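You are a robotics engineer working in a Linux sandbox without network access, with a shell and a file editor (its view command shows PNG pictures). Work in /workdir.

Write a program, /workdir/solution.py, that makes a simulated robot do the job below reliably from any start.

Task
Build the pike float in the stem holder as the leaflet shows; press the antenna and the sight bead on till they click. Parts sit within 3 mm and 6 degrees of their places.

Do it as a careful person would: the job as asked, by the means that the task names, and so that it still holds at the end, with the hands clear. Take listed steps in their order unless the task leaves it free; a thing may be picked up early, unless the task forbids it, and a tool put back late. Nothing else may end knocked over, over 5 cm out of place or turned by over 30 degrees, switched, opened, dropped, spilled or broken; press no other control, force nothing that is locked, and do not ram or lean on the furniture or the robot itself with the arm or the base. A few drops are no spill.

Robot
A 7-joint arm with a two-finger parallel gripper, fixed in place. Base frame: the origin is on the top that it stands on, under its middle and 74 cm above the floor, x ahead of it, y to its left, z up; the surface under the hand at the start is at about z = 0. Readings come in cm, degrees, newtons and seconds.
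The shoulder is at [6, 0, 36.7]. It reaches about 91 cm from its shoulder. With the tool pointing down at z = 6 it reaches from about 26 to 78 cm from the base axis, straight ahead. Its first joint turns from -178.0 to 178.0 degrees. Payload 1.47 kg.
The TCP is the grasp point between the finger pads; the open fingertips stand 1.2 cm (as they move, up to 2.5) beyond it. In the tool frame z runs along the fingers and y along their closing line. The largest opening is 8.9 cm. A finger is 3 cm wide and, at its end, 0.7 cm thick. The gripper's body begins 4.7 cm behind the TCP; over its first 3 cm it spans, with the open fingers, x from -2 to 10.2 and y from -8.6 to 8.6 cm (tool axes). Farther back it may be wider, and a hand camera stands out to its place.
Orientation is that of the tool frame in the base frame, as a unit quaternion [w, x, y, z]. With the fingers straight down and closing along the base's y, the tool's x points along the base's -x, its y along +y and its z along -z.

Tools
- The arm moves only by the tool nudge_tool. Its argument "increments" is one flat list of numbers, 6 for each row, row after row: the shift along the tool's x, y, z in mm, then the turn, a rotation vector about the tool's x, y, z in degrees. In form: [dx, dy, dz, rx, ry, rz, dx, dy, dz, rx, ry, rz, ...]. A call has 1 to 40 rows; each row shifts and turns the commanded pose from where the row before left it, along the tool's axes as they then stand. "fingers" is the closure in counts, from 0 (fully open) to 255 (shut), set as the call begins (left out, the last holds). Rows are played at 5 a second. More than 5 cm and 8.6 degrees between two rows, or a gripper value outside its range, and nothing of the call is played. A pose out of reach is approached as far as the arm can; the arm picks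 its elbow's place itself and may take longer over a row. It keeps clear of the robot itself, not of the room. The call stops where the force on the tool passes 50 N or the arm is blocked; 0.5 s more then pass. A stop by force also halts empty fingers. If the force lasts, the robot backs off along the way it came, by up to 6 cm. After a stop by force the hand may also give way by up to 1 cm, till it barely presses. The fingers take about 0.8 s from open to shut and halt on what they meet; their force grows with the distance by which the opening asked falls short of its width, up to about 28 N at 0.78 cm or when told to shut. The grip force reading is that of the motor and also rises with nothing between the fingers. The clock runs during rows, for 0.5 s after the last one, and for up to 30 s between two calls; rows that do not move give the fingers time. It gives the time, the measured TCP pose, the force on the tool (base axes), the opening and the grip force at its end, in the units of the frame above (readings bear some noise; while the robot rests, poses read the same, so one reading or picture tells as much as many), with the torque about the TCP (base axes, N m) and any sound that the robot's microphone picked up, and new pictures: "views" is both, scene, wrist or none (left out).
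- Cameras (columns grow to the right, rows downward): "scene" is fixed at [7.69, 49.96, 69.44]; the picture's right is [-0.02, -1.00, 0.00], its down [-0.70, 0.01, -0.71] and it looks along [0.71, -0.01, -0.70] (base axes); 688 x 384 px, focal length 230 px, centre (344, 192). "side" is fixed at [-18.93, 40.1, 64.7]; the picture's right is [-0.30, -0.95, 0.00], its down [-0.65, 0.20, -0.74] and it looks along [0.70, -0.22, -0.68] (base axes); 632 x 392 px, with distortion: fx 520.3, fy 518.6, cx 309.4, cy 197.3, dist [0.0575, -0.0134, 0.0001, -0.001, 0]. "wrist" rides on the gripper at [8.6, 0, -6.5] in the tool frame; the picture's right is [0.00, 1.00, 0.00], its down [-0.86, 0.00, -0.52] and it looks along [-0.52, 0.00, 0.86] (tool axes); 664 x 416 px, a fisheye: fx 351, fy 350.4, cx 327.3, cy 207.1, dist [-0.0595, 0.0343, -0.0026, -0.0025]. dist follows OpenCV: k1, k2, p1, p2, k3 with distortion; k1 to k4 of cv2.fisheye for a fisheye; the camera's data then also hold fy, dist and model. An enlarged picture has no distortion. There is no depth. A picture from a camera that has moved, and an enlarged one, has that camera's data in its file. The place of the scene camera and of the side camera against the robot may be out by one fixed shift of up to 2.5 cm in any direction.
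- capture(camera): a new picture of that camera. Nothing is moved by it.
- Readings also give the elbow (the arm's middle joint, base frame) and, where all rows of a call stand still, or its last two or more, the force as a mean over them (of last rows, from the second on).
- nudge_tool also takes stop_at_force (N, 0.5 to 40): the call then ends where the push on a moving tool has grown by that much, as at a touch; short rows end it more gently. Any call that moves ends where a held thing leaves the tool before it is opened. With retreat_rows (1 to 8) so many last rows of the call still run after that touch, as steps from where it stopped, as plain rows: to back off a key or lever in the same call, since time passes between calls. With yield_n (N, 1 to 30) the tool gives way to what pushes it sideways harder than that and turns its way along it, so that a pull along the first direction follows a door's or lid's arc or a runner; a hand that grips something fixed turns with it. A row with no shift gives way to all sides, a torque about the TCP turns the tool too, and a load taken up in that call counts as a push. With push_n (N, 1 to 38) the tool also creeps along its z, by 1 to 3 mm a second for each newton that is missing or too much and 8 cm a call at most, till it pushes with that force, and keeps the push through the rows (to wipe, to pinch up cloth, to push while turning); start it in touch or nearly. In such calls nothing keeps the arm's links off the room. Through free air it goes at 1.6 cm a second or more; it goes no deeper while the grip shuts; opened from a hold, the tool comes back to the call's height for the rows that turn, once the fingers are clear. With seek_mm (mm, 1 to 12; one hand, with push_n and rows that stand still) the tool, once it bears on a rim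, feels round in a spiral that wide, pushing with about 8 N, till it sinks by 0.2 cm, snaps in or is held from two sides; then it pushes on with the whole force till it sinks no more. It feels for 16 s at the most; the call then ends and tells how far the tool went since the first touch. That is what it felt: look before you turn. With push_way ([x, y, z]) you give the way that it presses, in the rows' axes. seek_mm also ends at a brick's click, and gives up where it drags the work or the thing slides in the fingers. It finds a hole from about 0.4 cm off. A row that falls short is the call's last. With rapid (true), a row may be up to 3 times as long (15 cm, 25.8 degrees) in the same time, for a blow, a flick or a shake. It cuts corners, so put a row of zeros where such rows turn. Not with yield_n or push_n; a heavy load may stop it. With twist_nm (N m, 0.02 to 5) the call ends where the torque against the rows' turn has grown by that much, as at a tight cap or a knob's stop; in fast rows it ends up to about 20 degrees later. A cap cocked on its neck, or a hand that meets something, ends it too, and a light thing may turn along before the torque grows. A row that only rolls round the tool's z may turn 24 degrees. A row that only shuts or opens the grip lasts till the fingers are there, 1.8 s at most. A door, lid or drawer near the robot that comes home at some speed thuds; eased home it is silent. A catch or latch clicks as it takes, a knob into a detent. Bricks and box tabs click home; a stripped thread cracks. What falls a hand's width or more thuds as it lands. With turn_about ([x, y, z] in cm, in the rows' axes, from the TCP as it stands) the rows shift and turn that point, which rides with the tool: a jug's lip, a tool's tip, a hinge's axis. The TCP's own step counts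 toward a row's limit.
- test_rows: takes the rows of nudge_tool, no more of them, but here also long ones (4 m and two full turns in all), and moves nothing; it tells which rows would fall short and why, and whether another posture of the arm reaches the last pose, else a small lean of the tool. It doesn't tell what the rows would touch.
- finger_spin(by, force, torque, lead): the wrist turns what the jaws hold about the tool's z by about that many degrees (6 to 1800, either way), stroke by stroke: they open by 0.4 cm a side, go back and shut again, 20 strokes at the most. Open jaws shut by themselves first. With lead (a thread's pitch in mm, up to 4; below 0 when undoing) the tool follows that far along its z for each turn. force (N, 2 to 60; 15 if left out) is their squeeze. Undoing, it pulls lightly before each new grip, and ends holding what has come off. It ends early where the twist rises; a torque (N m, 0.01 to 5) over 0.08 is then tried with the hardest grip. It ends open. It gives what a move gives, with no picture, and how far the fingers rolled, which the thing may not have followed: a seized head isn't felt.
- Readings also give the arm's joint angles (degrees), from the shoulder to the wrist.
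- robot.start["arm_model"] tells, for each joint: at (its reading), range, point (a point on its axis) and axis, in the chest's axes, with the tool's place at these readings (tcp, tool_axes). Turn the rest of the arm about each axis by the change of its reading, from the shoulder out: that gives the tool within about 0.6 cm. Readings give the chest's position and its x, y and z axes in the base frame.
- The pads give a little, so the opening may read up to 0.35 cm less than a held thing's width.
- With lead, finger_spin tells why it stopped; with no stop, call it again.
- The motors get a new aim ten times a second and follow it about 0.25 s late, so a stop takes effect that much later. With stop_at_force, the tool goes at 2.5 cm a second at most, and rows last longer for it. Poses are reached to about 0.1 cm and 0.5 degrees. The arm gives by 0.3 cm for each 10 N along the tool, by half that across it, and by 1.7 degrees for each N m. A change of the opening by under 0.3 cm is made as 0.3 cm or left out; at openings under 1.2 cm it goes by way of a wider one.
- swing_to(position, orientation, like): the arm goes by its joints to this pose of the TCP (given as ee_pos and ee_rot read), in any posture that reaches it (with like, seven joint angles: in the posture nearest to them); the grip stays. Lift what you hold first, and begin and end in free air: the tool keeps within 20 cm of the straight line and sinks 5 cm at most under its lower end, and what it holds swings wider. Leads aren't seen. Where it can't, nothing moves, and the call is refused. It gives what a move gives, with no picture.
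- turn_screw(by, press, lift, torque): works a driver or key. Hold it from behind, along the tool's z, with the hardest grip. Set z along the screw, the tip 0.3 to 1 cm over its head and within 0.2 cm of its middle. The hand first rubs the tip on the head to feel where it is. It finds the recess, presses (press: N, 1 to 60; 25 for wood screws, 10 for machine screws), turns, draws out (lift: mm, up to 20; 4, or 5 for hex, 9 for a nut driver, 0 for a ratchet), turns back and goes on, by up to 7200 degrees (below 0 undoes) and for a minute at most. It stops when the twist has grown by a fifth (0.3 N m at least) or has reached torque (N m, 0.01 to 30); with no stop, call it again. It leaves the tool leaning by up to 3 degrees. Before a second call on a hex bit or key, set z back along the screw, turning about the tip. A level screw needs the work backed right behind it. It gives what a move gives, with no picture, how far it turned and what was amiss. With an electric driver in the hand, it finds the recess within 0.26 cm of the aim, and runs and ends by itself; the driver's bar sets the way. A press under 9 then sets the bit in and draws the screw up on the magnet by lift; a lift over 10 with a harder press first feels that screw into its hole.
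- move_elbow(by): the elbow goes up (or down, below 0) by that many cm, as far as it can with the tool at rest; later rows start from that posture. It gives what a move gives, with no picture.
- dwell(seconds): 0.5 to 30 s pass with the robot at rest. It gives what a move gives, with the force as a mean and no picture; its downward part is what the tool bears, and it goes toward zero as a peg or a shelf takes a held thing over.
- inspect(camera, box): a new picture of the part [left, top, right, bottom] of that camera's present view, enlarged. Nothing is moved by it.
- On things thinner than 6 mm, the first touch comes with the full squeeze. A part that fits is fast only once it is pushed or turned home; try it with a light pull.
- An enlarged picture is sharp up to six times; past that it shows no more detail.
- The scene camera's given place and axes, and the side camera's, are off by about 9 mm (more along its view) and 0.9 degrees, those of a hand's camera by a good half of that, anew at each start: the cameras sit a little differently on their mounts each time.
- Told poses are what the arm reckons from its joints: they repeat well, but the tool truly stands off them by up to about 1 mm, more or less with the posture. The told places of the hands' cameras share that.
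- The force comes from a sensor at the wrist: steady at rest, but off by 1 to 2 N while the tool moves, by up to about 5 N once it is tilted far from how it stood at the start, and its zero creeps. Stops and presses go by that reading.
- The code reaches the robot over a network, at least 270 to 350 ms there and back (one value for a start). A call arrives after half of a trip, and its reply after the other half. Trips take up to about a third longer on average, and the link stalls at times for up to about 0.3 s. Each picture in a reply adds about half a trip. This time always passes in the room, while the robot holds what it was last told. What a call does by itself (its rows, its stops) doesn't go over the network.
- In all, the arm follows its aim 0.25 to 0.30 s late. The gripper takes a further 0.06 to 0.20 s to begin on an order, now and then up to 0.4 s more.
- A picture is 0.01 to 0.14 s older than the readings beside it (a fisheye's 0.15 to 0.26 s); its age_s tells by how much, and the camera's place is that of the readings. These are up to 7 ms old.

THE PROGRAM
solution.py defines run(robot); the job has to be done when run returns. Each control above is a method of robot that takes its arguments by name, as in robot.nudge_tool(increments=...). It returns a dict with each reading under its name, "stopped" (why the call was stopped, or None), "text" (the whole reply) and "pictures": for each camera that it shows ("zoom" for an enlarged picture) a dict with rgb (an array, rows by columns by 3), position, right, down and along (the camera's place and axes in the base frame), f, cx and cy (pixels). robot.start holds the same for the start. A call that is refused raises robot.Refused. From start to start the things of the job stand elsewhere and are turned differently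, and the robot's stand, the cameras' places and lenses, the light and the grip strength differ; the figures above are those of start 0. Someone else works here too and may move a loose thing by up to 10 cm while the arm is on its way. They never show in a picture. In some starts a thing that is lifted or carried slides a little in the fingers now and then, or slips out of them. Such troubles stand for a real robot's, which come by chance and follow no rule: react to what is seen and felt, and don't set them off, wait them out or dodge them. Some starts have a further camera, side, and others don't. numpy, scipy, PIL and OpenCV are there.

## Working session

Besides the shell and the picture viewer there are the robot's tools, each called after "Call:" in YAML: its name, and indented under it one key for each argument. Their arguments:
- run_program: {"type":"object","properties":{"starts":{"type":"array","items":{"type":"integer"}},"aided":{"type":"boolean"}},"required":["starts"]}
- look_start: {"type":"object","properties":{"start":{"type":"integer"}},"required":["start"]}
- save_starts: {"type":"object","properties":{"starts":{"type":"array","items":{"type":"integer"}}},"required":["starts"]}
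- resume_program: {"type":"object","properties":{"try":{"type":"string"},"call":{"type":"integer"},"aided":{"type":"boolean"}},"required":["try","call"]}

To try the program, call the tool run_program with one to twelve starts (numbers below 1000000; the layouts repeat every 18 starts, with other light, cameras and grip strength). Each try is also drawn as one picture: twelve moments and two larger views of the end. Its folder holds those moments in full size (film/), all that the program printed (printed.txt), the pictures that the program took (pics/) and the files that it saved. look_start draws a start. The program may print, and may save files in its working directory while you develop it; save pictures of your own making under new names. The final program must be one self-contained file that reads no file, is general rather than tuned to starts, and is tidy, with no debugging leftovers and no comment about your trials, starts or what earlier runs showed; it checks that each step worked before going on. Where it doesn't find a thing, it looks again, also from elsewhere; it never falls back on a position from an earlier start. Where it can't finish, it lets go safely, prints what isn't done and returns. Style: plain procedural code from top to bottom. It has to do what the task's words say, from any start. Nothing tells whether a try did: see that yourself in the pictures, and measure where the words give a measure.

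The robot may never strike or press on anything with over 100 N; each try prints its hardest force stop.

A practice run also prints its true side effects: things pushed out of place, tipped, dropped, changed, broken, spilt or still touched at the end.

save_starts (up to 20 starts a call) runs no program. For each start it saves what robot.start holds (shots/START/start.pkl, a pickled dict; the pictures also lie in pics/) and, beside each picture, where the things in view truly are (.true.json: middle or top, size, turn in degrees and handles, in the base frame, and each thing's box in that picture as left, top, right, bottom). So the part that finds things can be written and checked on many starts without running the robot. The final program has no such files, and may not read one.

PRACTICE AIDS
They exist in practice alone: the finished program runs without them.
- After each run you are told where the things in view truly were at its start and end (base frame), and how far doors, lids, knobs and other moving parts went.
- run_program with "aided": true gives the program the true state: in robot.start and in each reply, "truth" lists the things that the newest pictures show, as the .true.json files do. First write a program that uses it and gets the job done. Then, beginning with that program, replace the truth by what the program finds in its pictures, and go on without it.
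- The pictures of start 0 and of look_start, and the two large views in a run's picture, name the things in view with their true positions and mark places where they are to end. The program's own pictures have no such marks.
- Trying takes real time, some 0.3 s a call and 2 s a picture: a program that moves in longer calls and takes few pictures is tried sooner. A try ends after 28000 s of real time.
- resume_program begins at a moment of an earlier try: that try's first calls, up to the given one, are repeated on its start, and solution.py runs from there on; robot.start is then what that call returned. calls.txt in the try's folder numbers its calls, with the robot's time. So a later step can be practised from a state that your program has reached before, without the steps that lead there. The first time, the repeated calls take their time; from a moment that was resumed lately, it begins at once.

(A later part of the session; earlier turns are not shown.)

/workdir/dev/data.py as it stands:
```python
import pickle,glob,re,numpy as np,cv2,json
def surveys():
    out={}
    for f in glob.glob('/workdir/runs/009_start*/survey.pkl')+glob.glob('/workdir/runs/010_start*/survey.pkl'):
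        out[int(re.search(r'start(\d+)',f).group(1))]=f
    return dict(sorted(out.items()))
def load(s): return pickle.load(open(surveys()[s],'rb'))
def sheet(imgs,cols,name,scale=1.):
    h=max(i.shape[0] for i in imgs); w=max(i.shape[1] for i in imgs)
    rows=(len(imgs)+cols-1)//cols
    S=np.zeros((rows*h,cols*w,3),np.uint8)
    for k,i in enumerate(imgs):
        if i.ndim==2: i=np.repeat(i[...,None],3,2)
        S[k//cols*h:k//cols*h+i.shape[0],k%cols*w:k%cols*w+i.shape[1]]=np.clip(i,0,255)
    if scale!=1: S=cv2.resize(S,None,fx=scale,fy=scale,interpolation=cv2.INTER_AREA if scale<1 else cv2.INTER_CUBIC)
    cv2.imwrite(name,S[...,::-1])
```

View /workdir/dev/a.png

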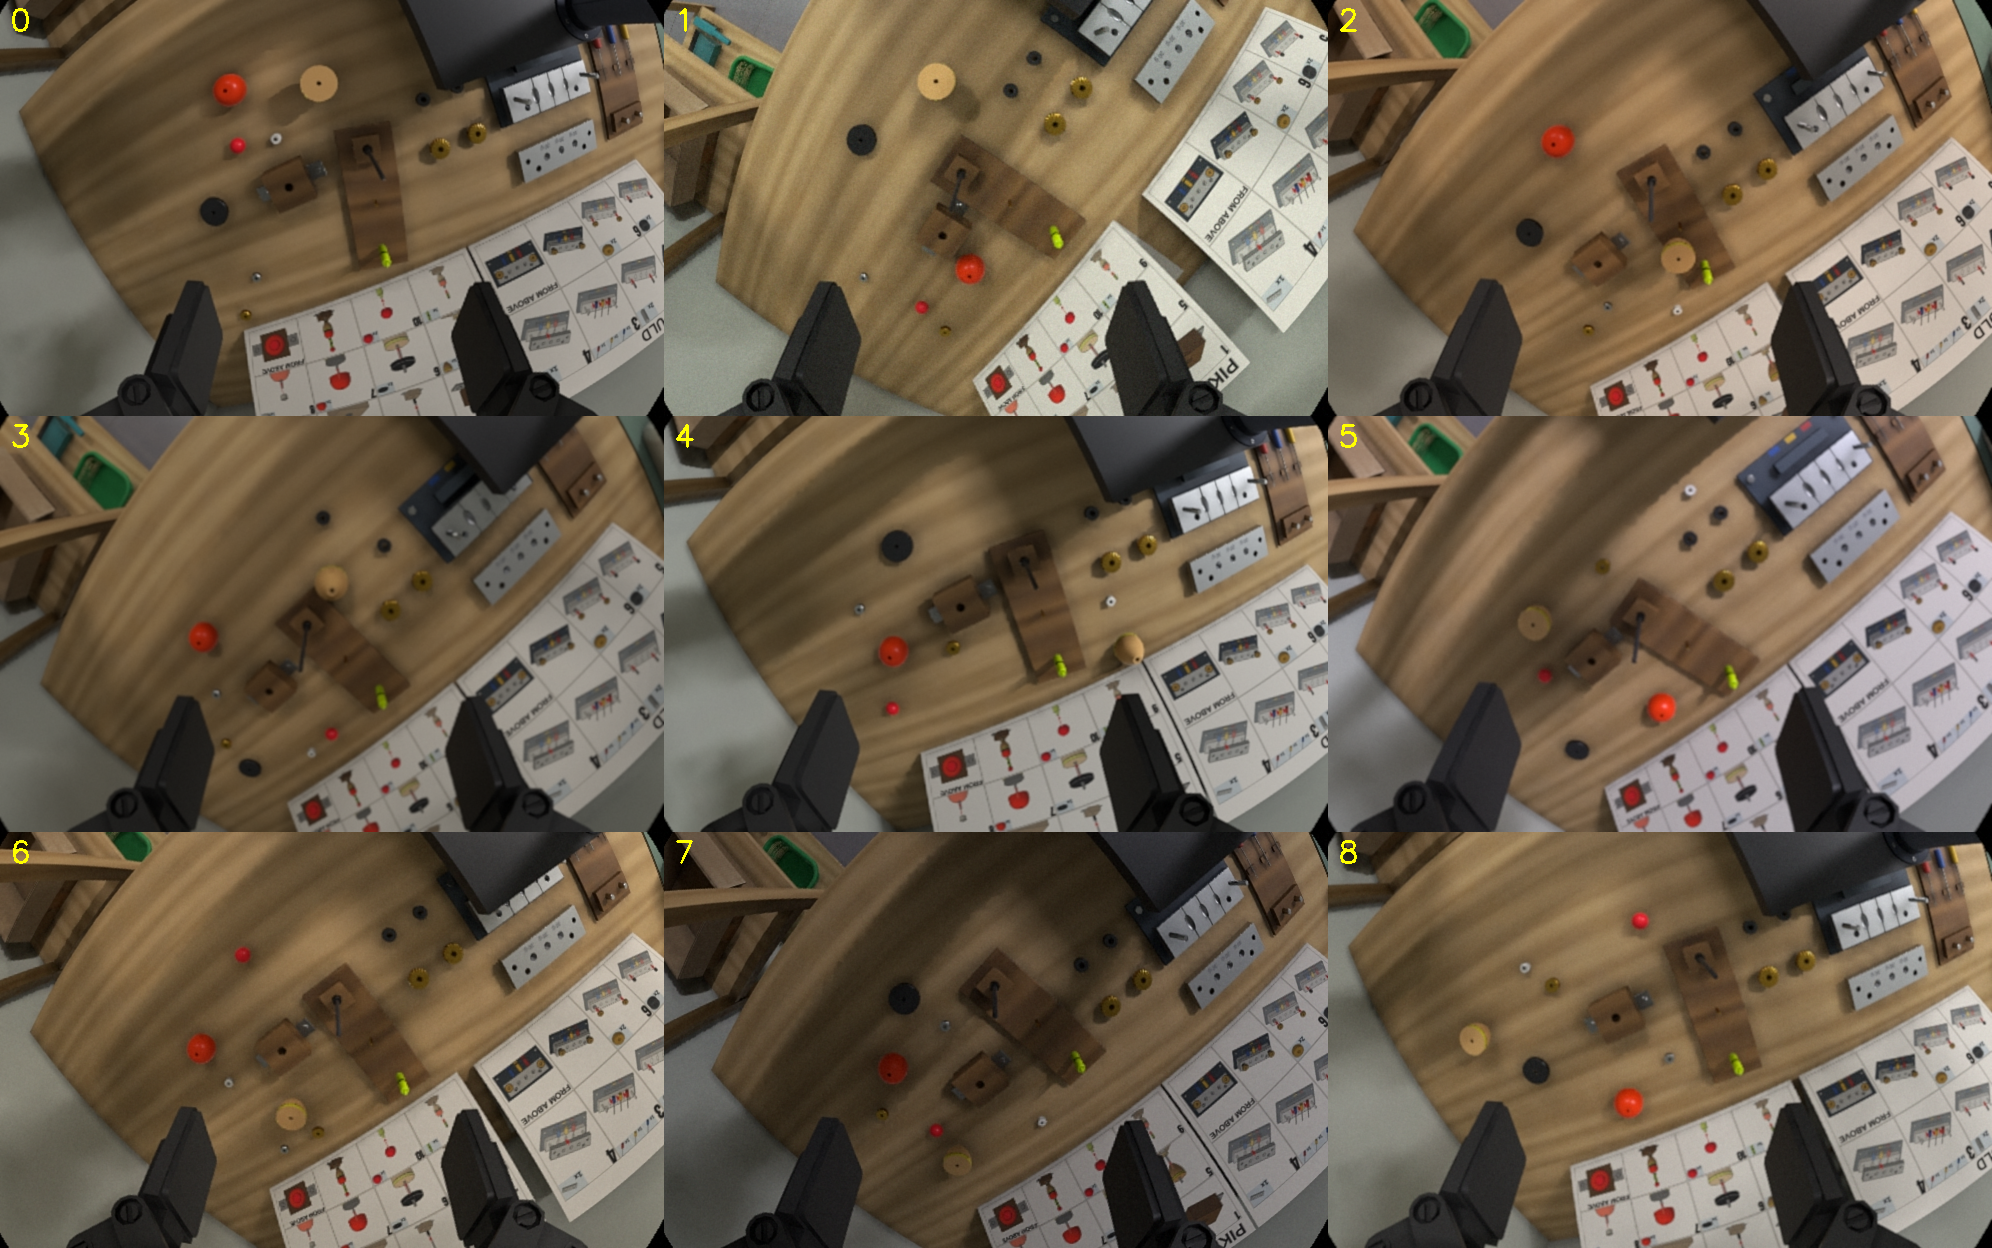

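View /workdir/dev/b.png

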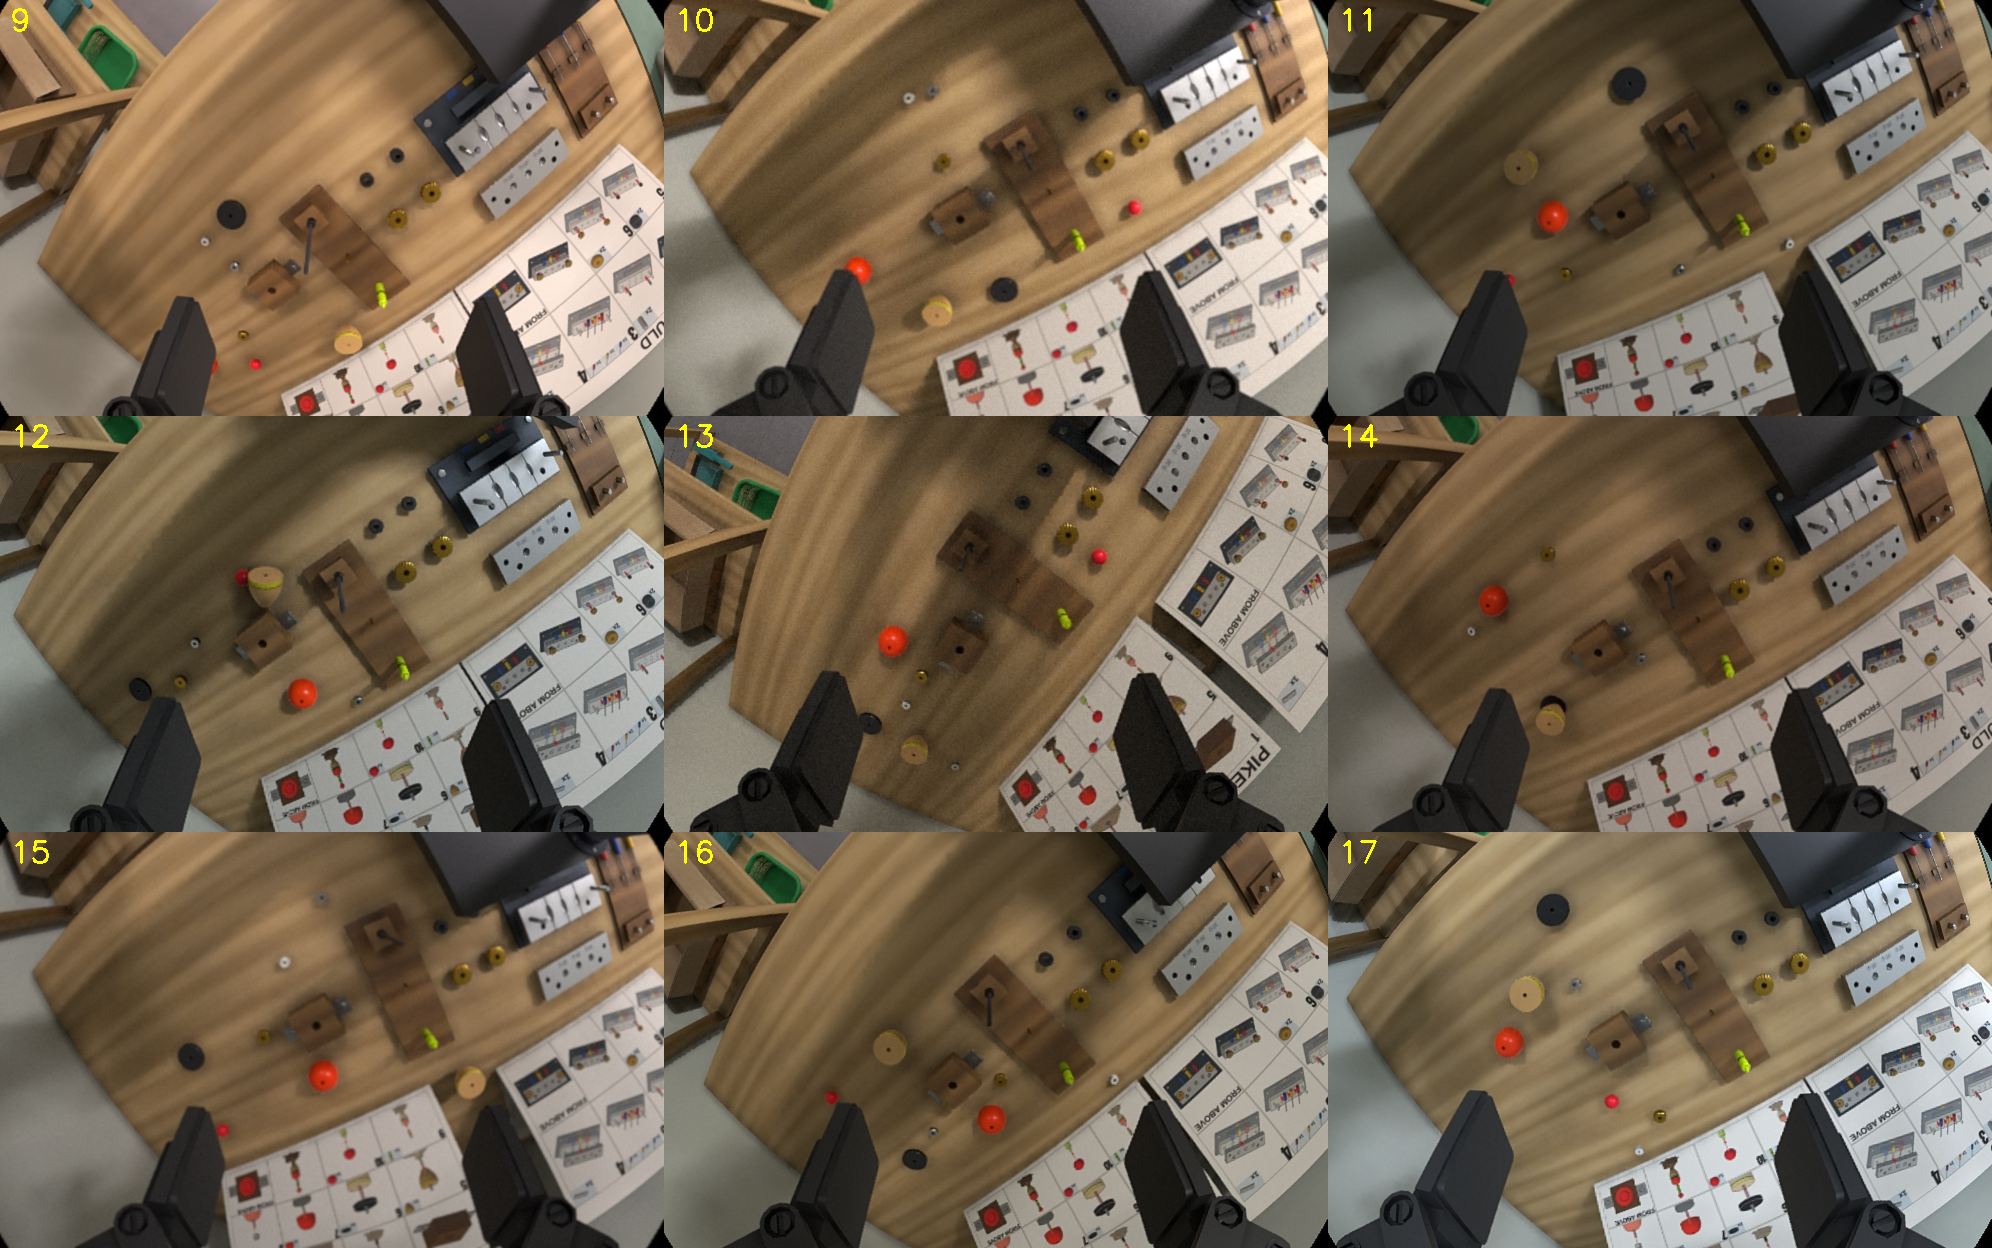

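```bash
cd /workdir/dev; ls ../runs/007_start10 ../runs/008_start10; python -c "
from data import *
import os
ims=[]
for f in sorted(glob.glob('../runs/008_start10/*.pkl')):
    pic,p,R=pickle.load(open(f,'rb')); im=pic['rgb'].copy(); cv2.putText(im,os.path.basename(f),(10,30),0,1,(255,255,0),2); ims.append(im)
sheet(ims,5,'a.png',.6)
ims=[]
for f in sorted(glob.glob('../runs/007_start10/*.pkl')):
    x=pickle.load(open(f,'rb'))
    if len(x)!=3: continue
    pic,p,R=x; im=pic['rgb'].copy(); cv2.putText(im,os.path.basename(f),(10,30),0,1,(255,255,0),2); ims.append(im)
sheet(ims,6,'b.png',.5)
for s in sorted(os.listdir('../shots'),key=int):
    st=pickle.load(open(f'../shots/{s}/start.pkl','rb'))
    v,T,H=load(int(s)%18)
    a=lambda p: round(np.degrees(np.arctan2(p[1],p[0]-6)))
    print(s,st['ee_pos'],a(st['ee_pos']),a(H),round(np.hypot(H[0]-6,H[1])),list(st['pictures']),end=' | ')
"
```

```text
../runs/007_start10:
balsa_belly.pkl
black_band.pkl
calls.txt
film
film.png
float_stem.pkl
holder150_hi.pkl
holder150_lo.pkl
holder240_hi.pkl
holder240_lo.pkl
holder330_hi.pkl
holder330_lo.pkl
holder60_hi.pkl
holder60_lo.pkl
large_brass_ring.pkl
lime_antenna.pkl
orange_crown.pkl
pics
printed.txt
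red_sight_bead.pkl
small_steel_ring.pkl
solution.py
white_collar.pkl
z_balsa_belly.png
z_black_band.png
z_float_stem.png
z_holder150_hi.png
z_holder150_lo.png
z_holder240_hi.png
z_holder240_lo.png
z_holder330_hi.png
z_holder330_lo.png
z_holder60_hi.png
z_holder60_lo.png
z_large_brass_ring.png
z_lime_antenna.png
z_orange_crown.png
z_red_sight_bead.png
z_small_steel_ring.png
z_white_collar.png

../runs/008_start10:
balsabelly_done.pkl
balsabelly_over.pkl
blackband_done.pkl
blackband_over.pkl
brassring_done.pkl
brassring_over.pkl
calls.txt
film
film.png
limeantenna_done.pkl
limeantenna_over.pkl
orangecrown_done.pkl
orangecrown_over.pkl
pics
printed.txt
sightbead_done.pkl
sightbead_over.pkl
solution.py
steelring_done.pkl
steelring_over.pkl
stem_over.pkl
tip.pkl
whitecollar_done.pkl
whitecollar_over.pkl
z_balsabelly_done.png
z_balsabelly_over.png
z_blackband_done.png
z_blackband_over.png
z_brassring_done.png
z_brassring_over.png
z_limeantenna_done.png
z_limeantenna_over.png
z_orangecrown_done.png
z_orangecrown_over.png
z_sightbead_done.png
z_sightbead_over.png
z_steelring_done.png
z_steelring_over.png
z_stem_over.png
z_tip.png
z_whitecollar_done.png
z_whitecollar_over.png
0 [39.33, 15.34, 26.83] 25 45 44 ['scene', 'wrist', 'side'] | 1 [40.73, -25.06, 30.63] -36 -75 51 ['scene', 'wrist', 'side'] | 2 [35.36, 34.9, 33.45] 50 31 51 ['scene', 'wrist', 'side'] | 3 [33.0, 34.41, 31.01] 52 25 56 ['scene', 'wrist', 'side'] | 4 [35.6, 28.34, 26.96] 44 43 44 ['scene', 'wrist', 'side'] | 5 [44.53, -12.56, 30.74] -18 -63 55 ['scene', 'wrist', 'side'] | 6 [43.14, -16.74, 33.22] -24 31 49 ['scene', 'wrist', 'side'] | 7 [32.84, 39.53, 25.56] 56 28 47 ['scene', 'wrist', 'side'] | 8 [18.52, 40.78, 28.88] 73 45 41 ['scene', 'wrist', 'side'] | 9 [27.49, 31.7, 26.82] 56 28 57 ['scene', 'wrist', 'side']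 | 10 [46.21, -3.26, 29.72] -5 37 45 ['scene', 'wrist', 'side'] | 11 [41.33, 1.1, 34.34] 2 37 43 ['scene', 'wrist', 'side'] | 12 [26.65, -26.11, 30.55] -52 -12 48 ['scene', 'wrist', 'side'] | 13 [-0.26, -46.51, 31.47] -98 -78 47 ['scene', 'wrist', 'side'] | 14 [45.48, -8.69, 31.39] -12 36 48 ['scene', 'wrist', 'side'] | 15 [45.83, -6.6, 30.43] -9 40 39 ['scene', 'wrist', 'side'] | 16 [45.56, -8.29, 33.31] -12 25 49 ['scene', 'wrist', 'side'] | 17 [37.3, 10.53, 35.33] 19 38 44 ['scene', 'wrist', 'side'] | 18 [46.27, -1.3, 29.3] -2 45 44 ['scene', 'wrist', 'side'] | 19 [-1.37, -48.85, 28.62] -99 -75 51 ['scene', 'wrist', 'side'] | 20 [34.67, 15.31, 30.79] 28 31 51 ['scene', 'wrist', 'side'] | 21 [45.39, 8.77, 27.12] 13 25 56 ['scene', 'wrist', 'side'] | 22 [46.24, -0.97, 26.26] -1 43 44 ['scene', 'wrist', 'side'] | 23 [44.29, -13.45, 35.03] -19 -63 55 ['scene', 'wrist', 'side'] | 27 [44.74, 29.18, 31.94] 37 28 57 ['scene', 'wrist', 'side'] | 30 [46.23, 0.72, 34.39] 1 -12 48 ['scene', 'wrist', 'side'] | 32 [41.61, 24.85, 33.72] 35 36 48 ['scene', 'wrist', 'side'] | 39 [39.46, 10.8, 34.04] 18 25 56 ['scene', 'wrist', 'side'] | 45 [21.7, 47.43, 34.4] 72 28 57 ['scene', 'wrist', 'side'] | 48 [16.89, -37.3, 32.11] -74 -12 48 ['scene', 'wrist', 'side'] | 1003 [-16.81, -45.47, 27.5] -117 -78 47 ['scene', 'wrist', 'side'] | 1011 [43.06, 31.57, 31.26] 40 25 56 ['scene', 'wrist', 'side'] | 1020 [52.39, -10.47, 25.73] -13 -12 48 ['scene', 'wrist', 'side'] | 123456 [24.7, -37.78, 30.66] -64 -12 48 ['scene', 'wrist', 'side'] | 500001 [33.51, 34.34, 34.49] 51 40 39 ['scene', 'wrist', 'side'] | 500002 [27.11, 36.61, 24.92] 60 25 49 ['scene', 'wrist', 'side'] | 777777 [46.28, -1.16, 31.37] -2 40 39 ['scene', 'wrist', 'side'] | 999998 [13.9, 44.37, 27.6] 80 45 41 ['scene', 'wrist', 'side']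 | 
```

View /workdir/dev/a.png

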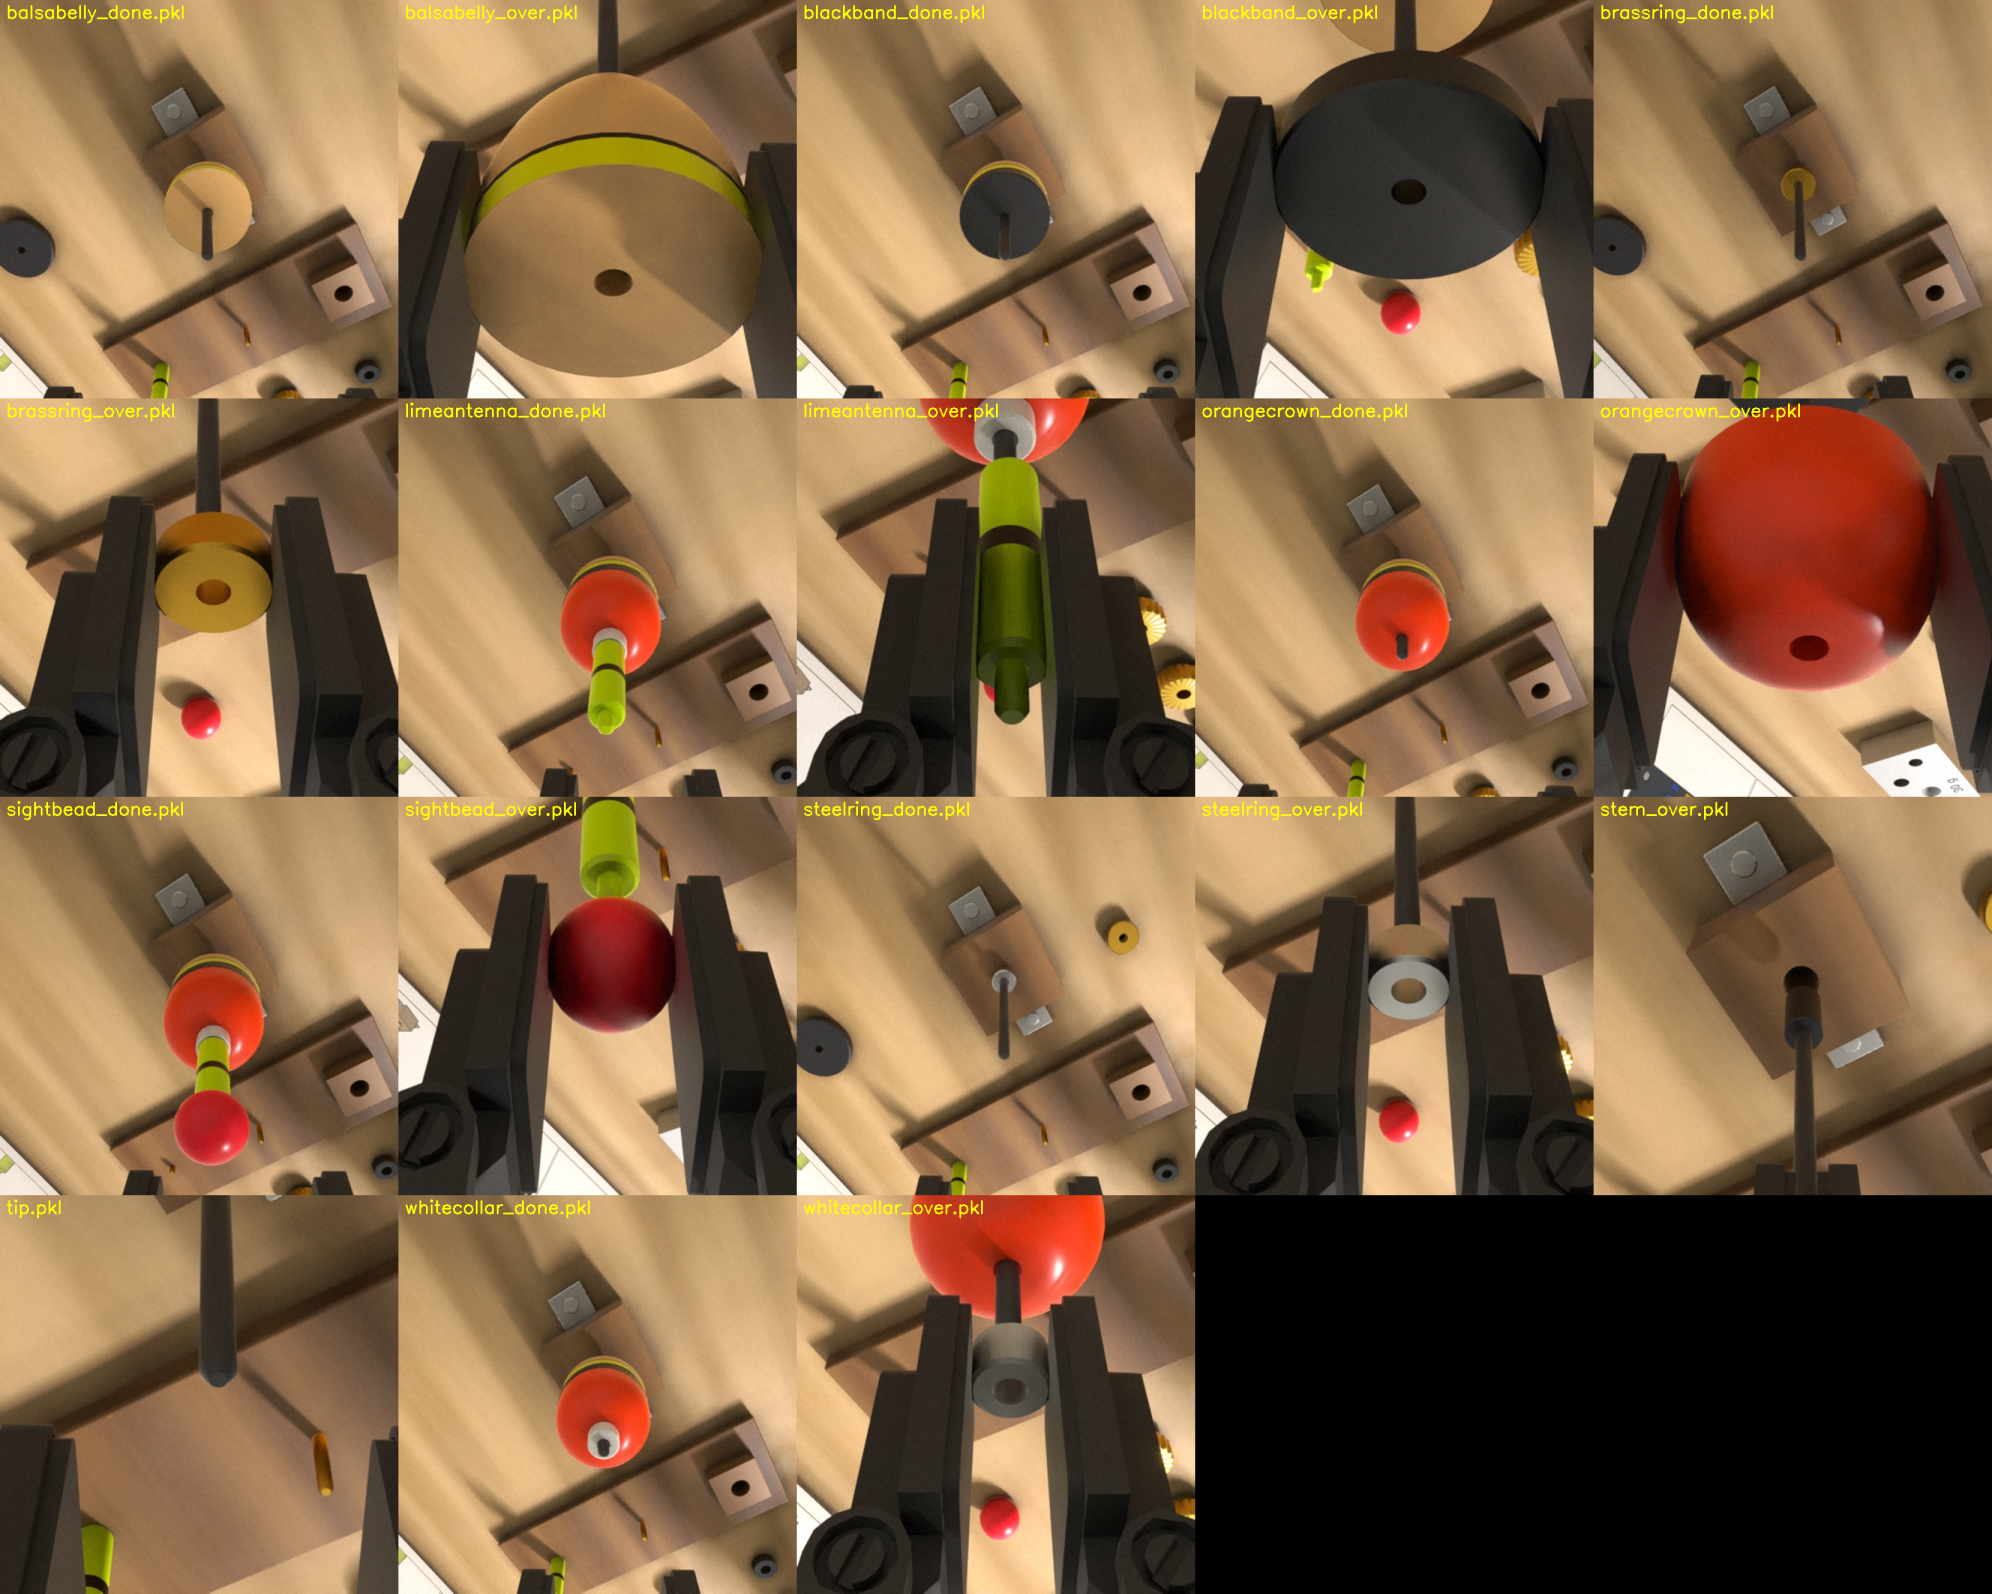

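View /workdir/dev/b.png

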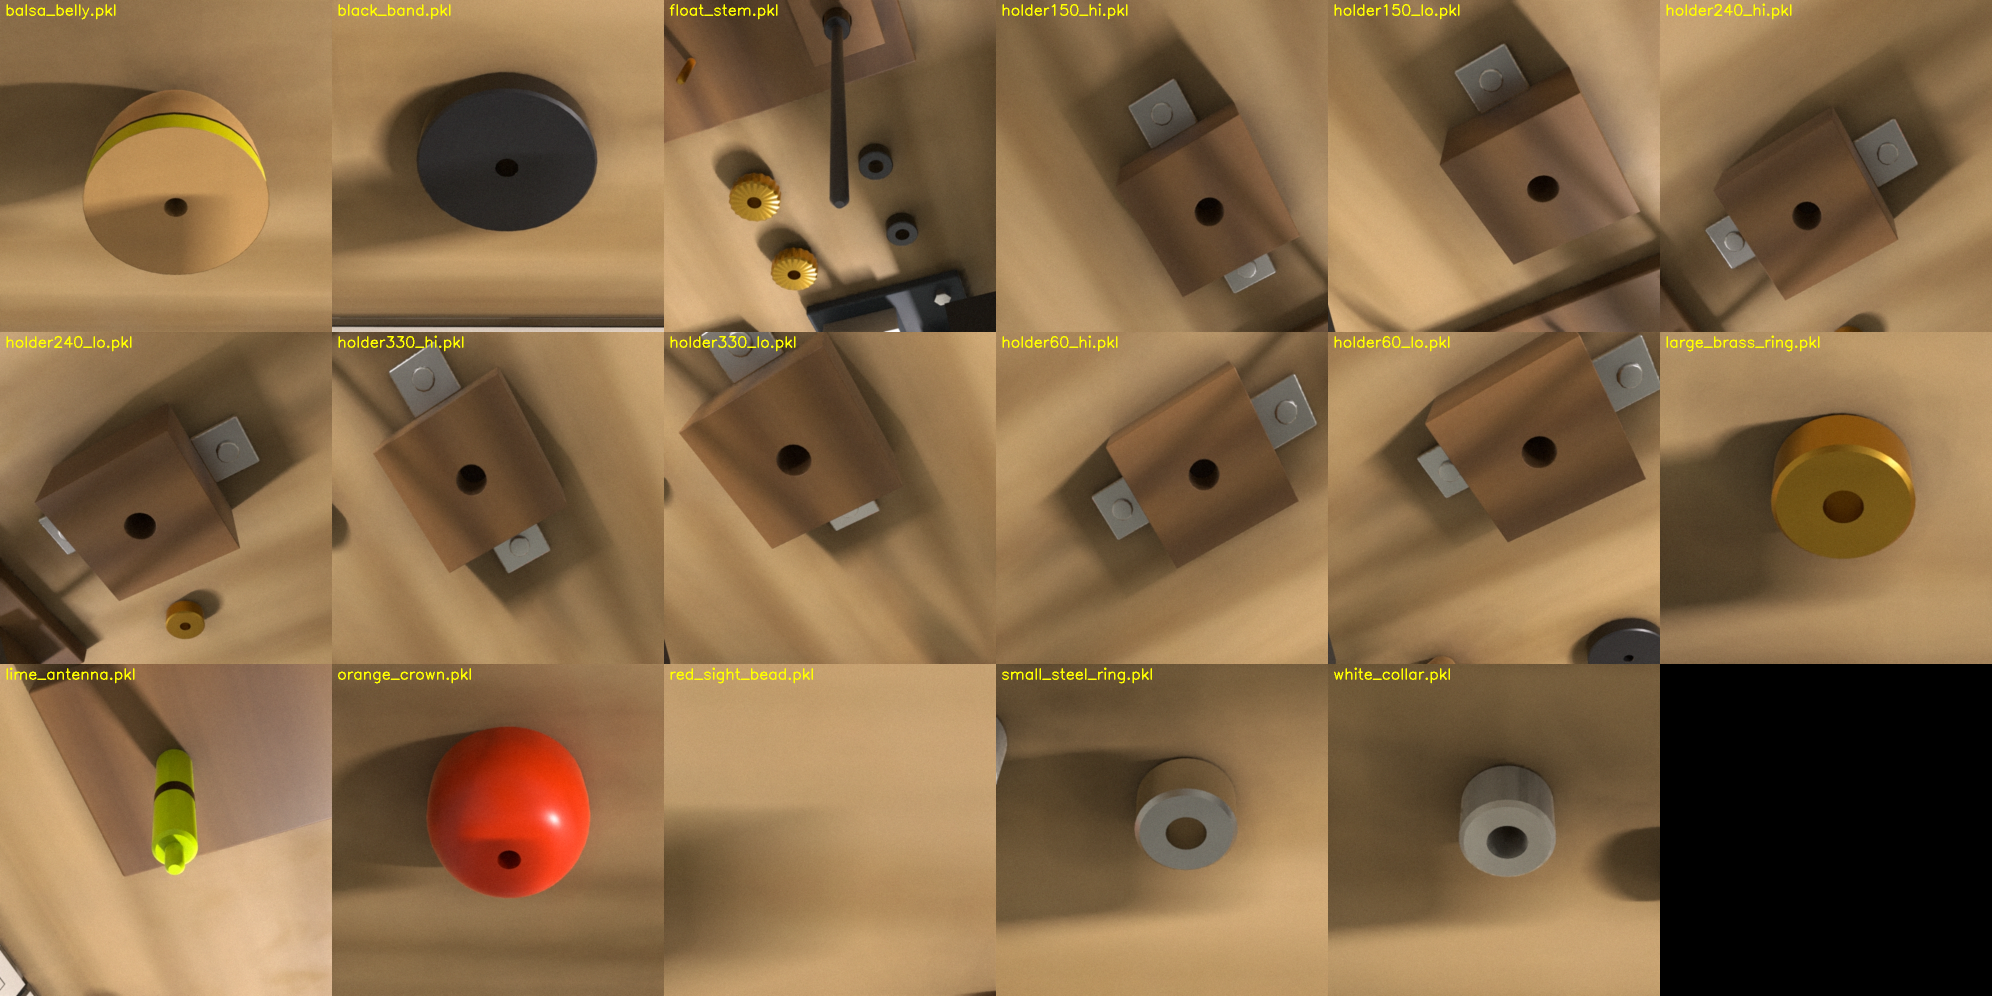

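```bash
cd /workdir/dev; cat > t1.py <<'EOF'
from data import *
from lib0 import *
ims=[]
for s in (1,5,7,9,13,17):
    v,T,H=load(s); pic=v[1][0]
    L=np.log(cv2.GaussianBlur(pic['rgb'].astype(np.float32),(0,0),1)+6)
    F=np.dstack([L[...,0]-L[...,1],L[...,2]-L[...,1],L[...,1]])
    m=(F[...,0]>.1)&(F[...,0]<.5)&(F[...,1]<-.25)&(F[...,1]>-.9)
    w=np.median(F[m],0); print(s,w,m.mean())
    F-=w
    ims+= [pic['rgb'],128+F[...,0]*400,128+F[...,1]*250]
sheet(ims,3,'a.png',.9)
EOF
python t1.py
```

```text
1 [ 0.1768651  -0.38670325  4.6036425 ] 0.5072694624652456
5 [ 0.20398211 -0.28674638  4.441887  ] 0.3255256603336423
7 [ 0.19752145 -0.3375119   4.1052732 ] 0.5338927826691381
9 [ 0.26452208 -0.37575936  4.6108685 ] 0.5233071709916589
13 [ 0.22701406 -0.39508474  4.407344  ] 0.5285927363299351
17 [ 0.13830161 -0.28924918  4.784843  ] 0.43363357275254866
```

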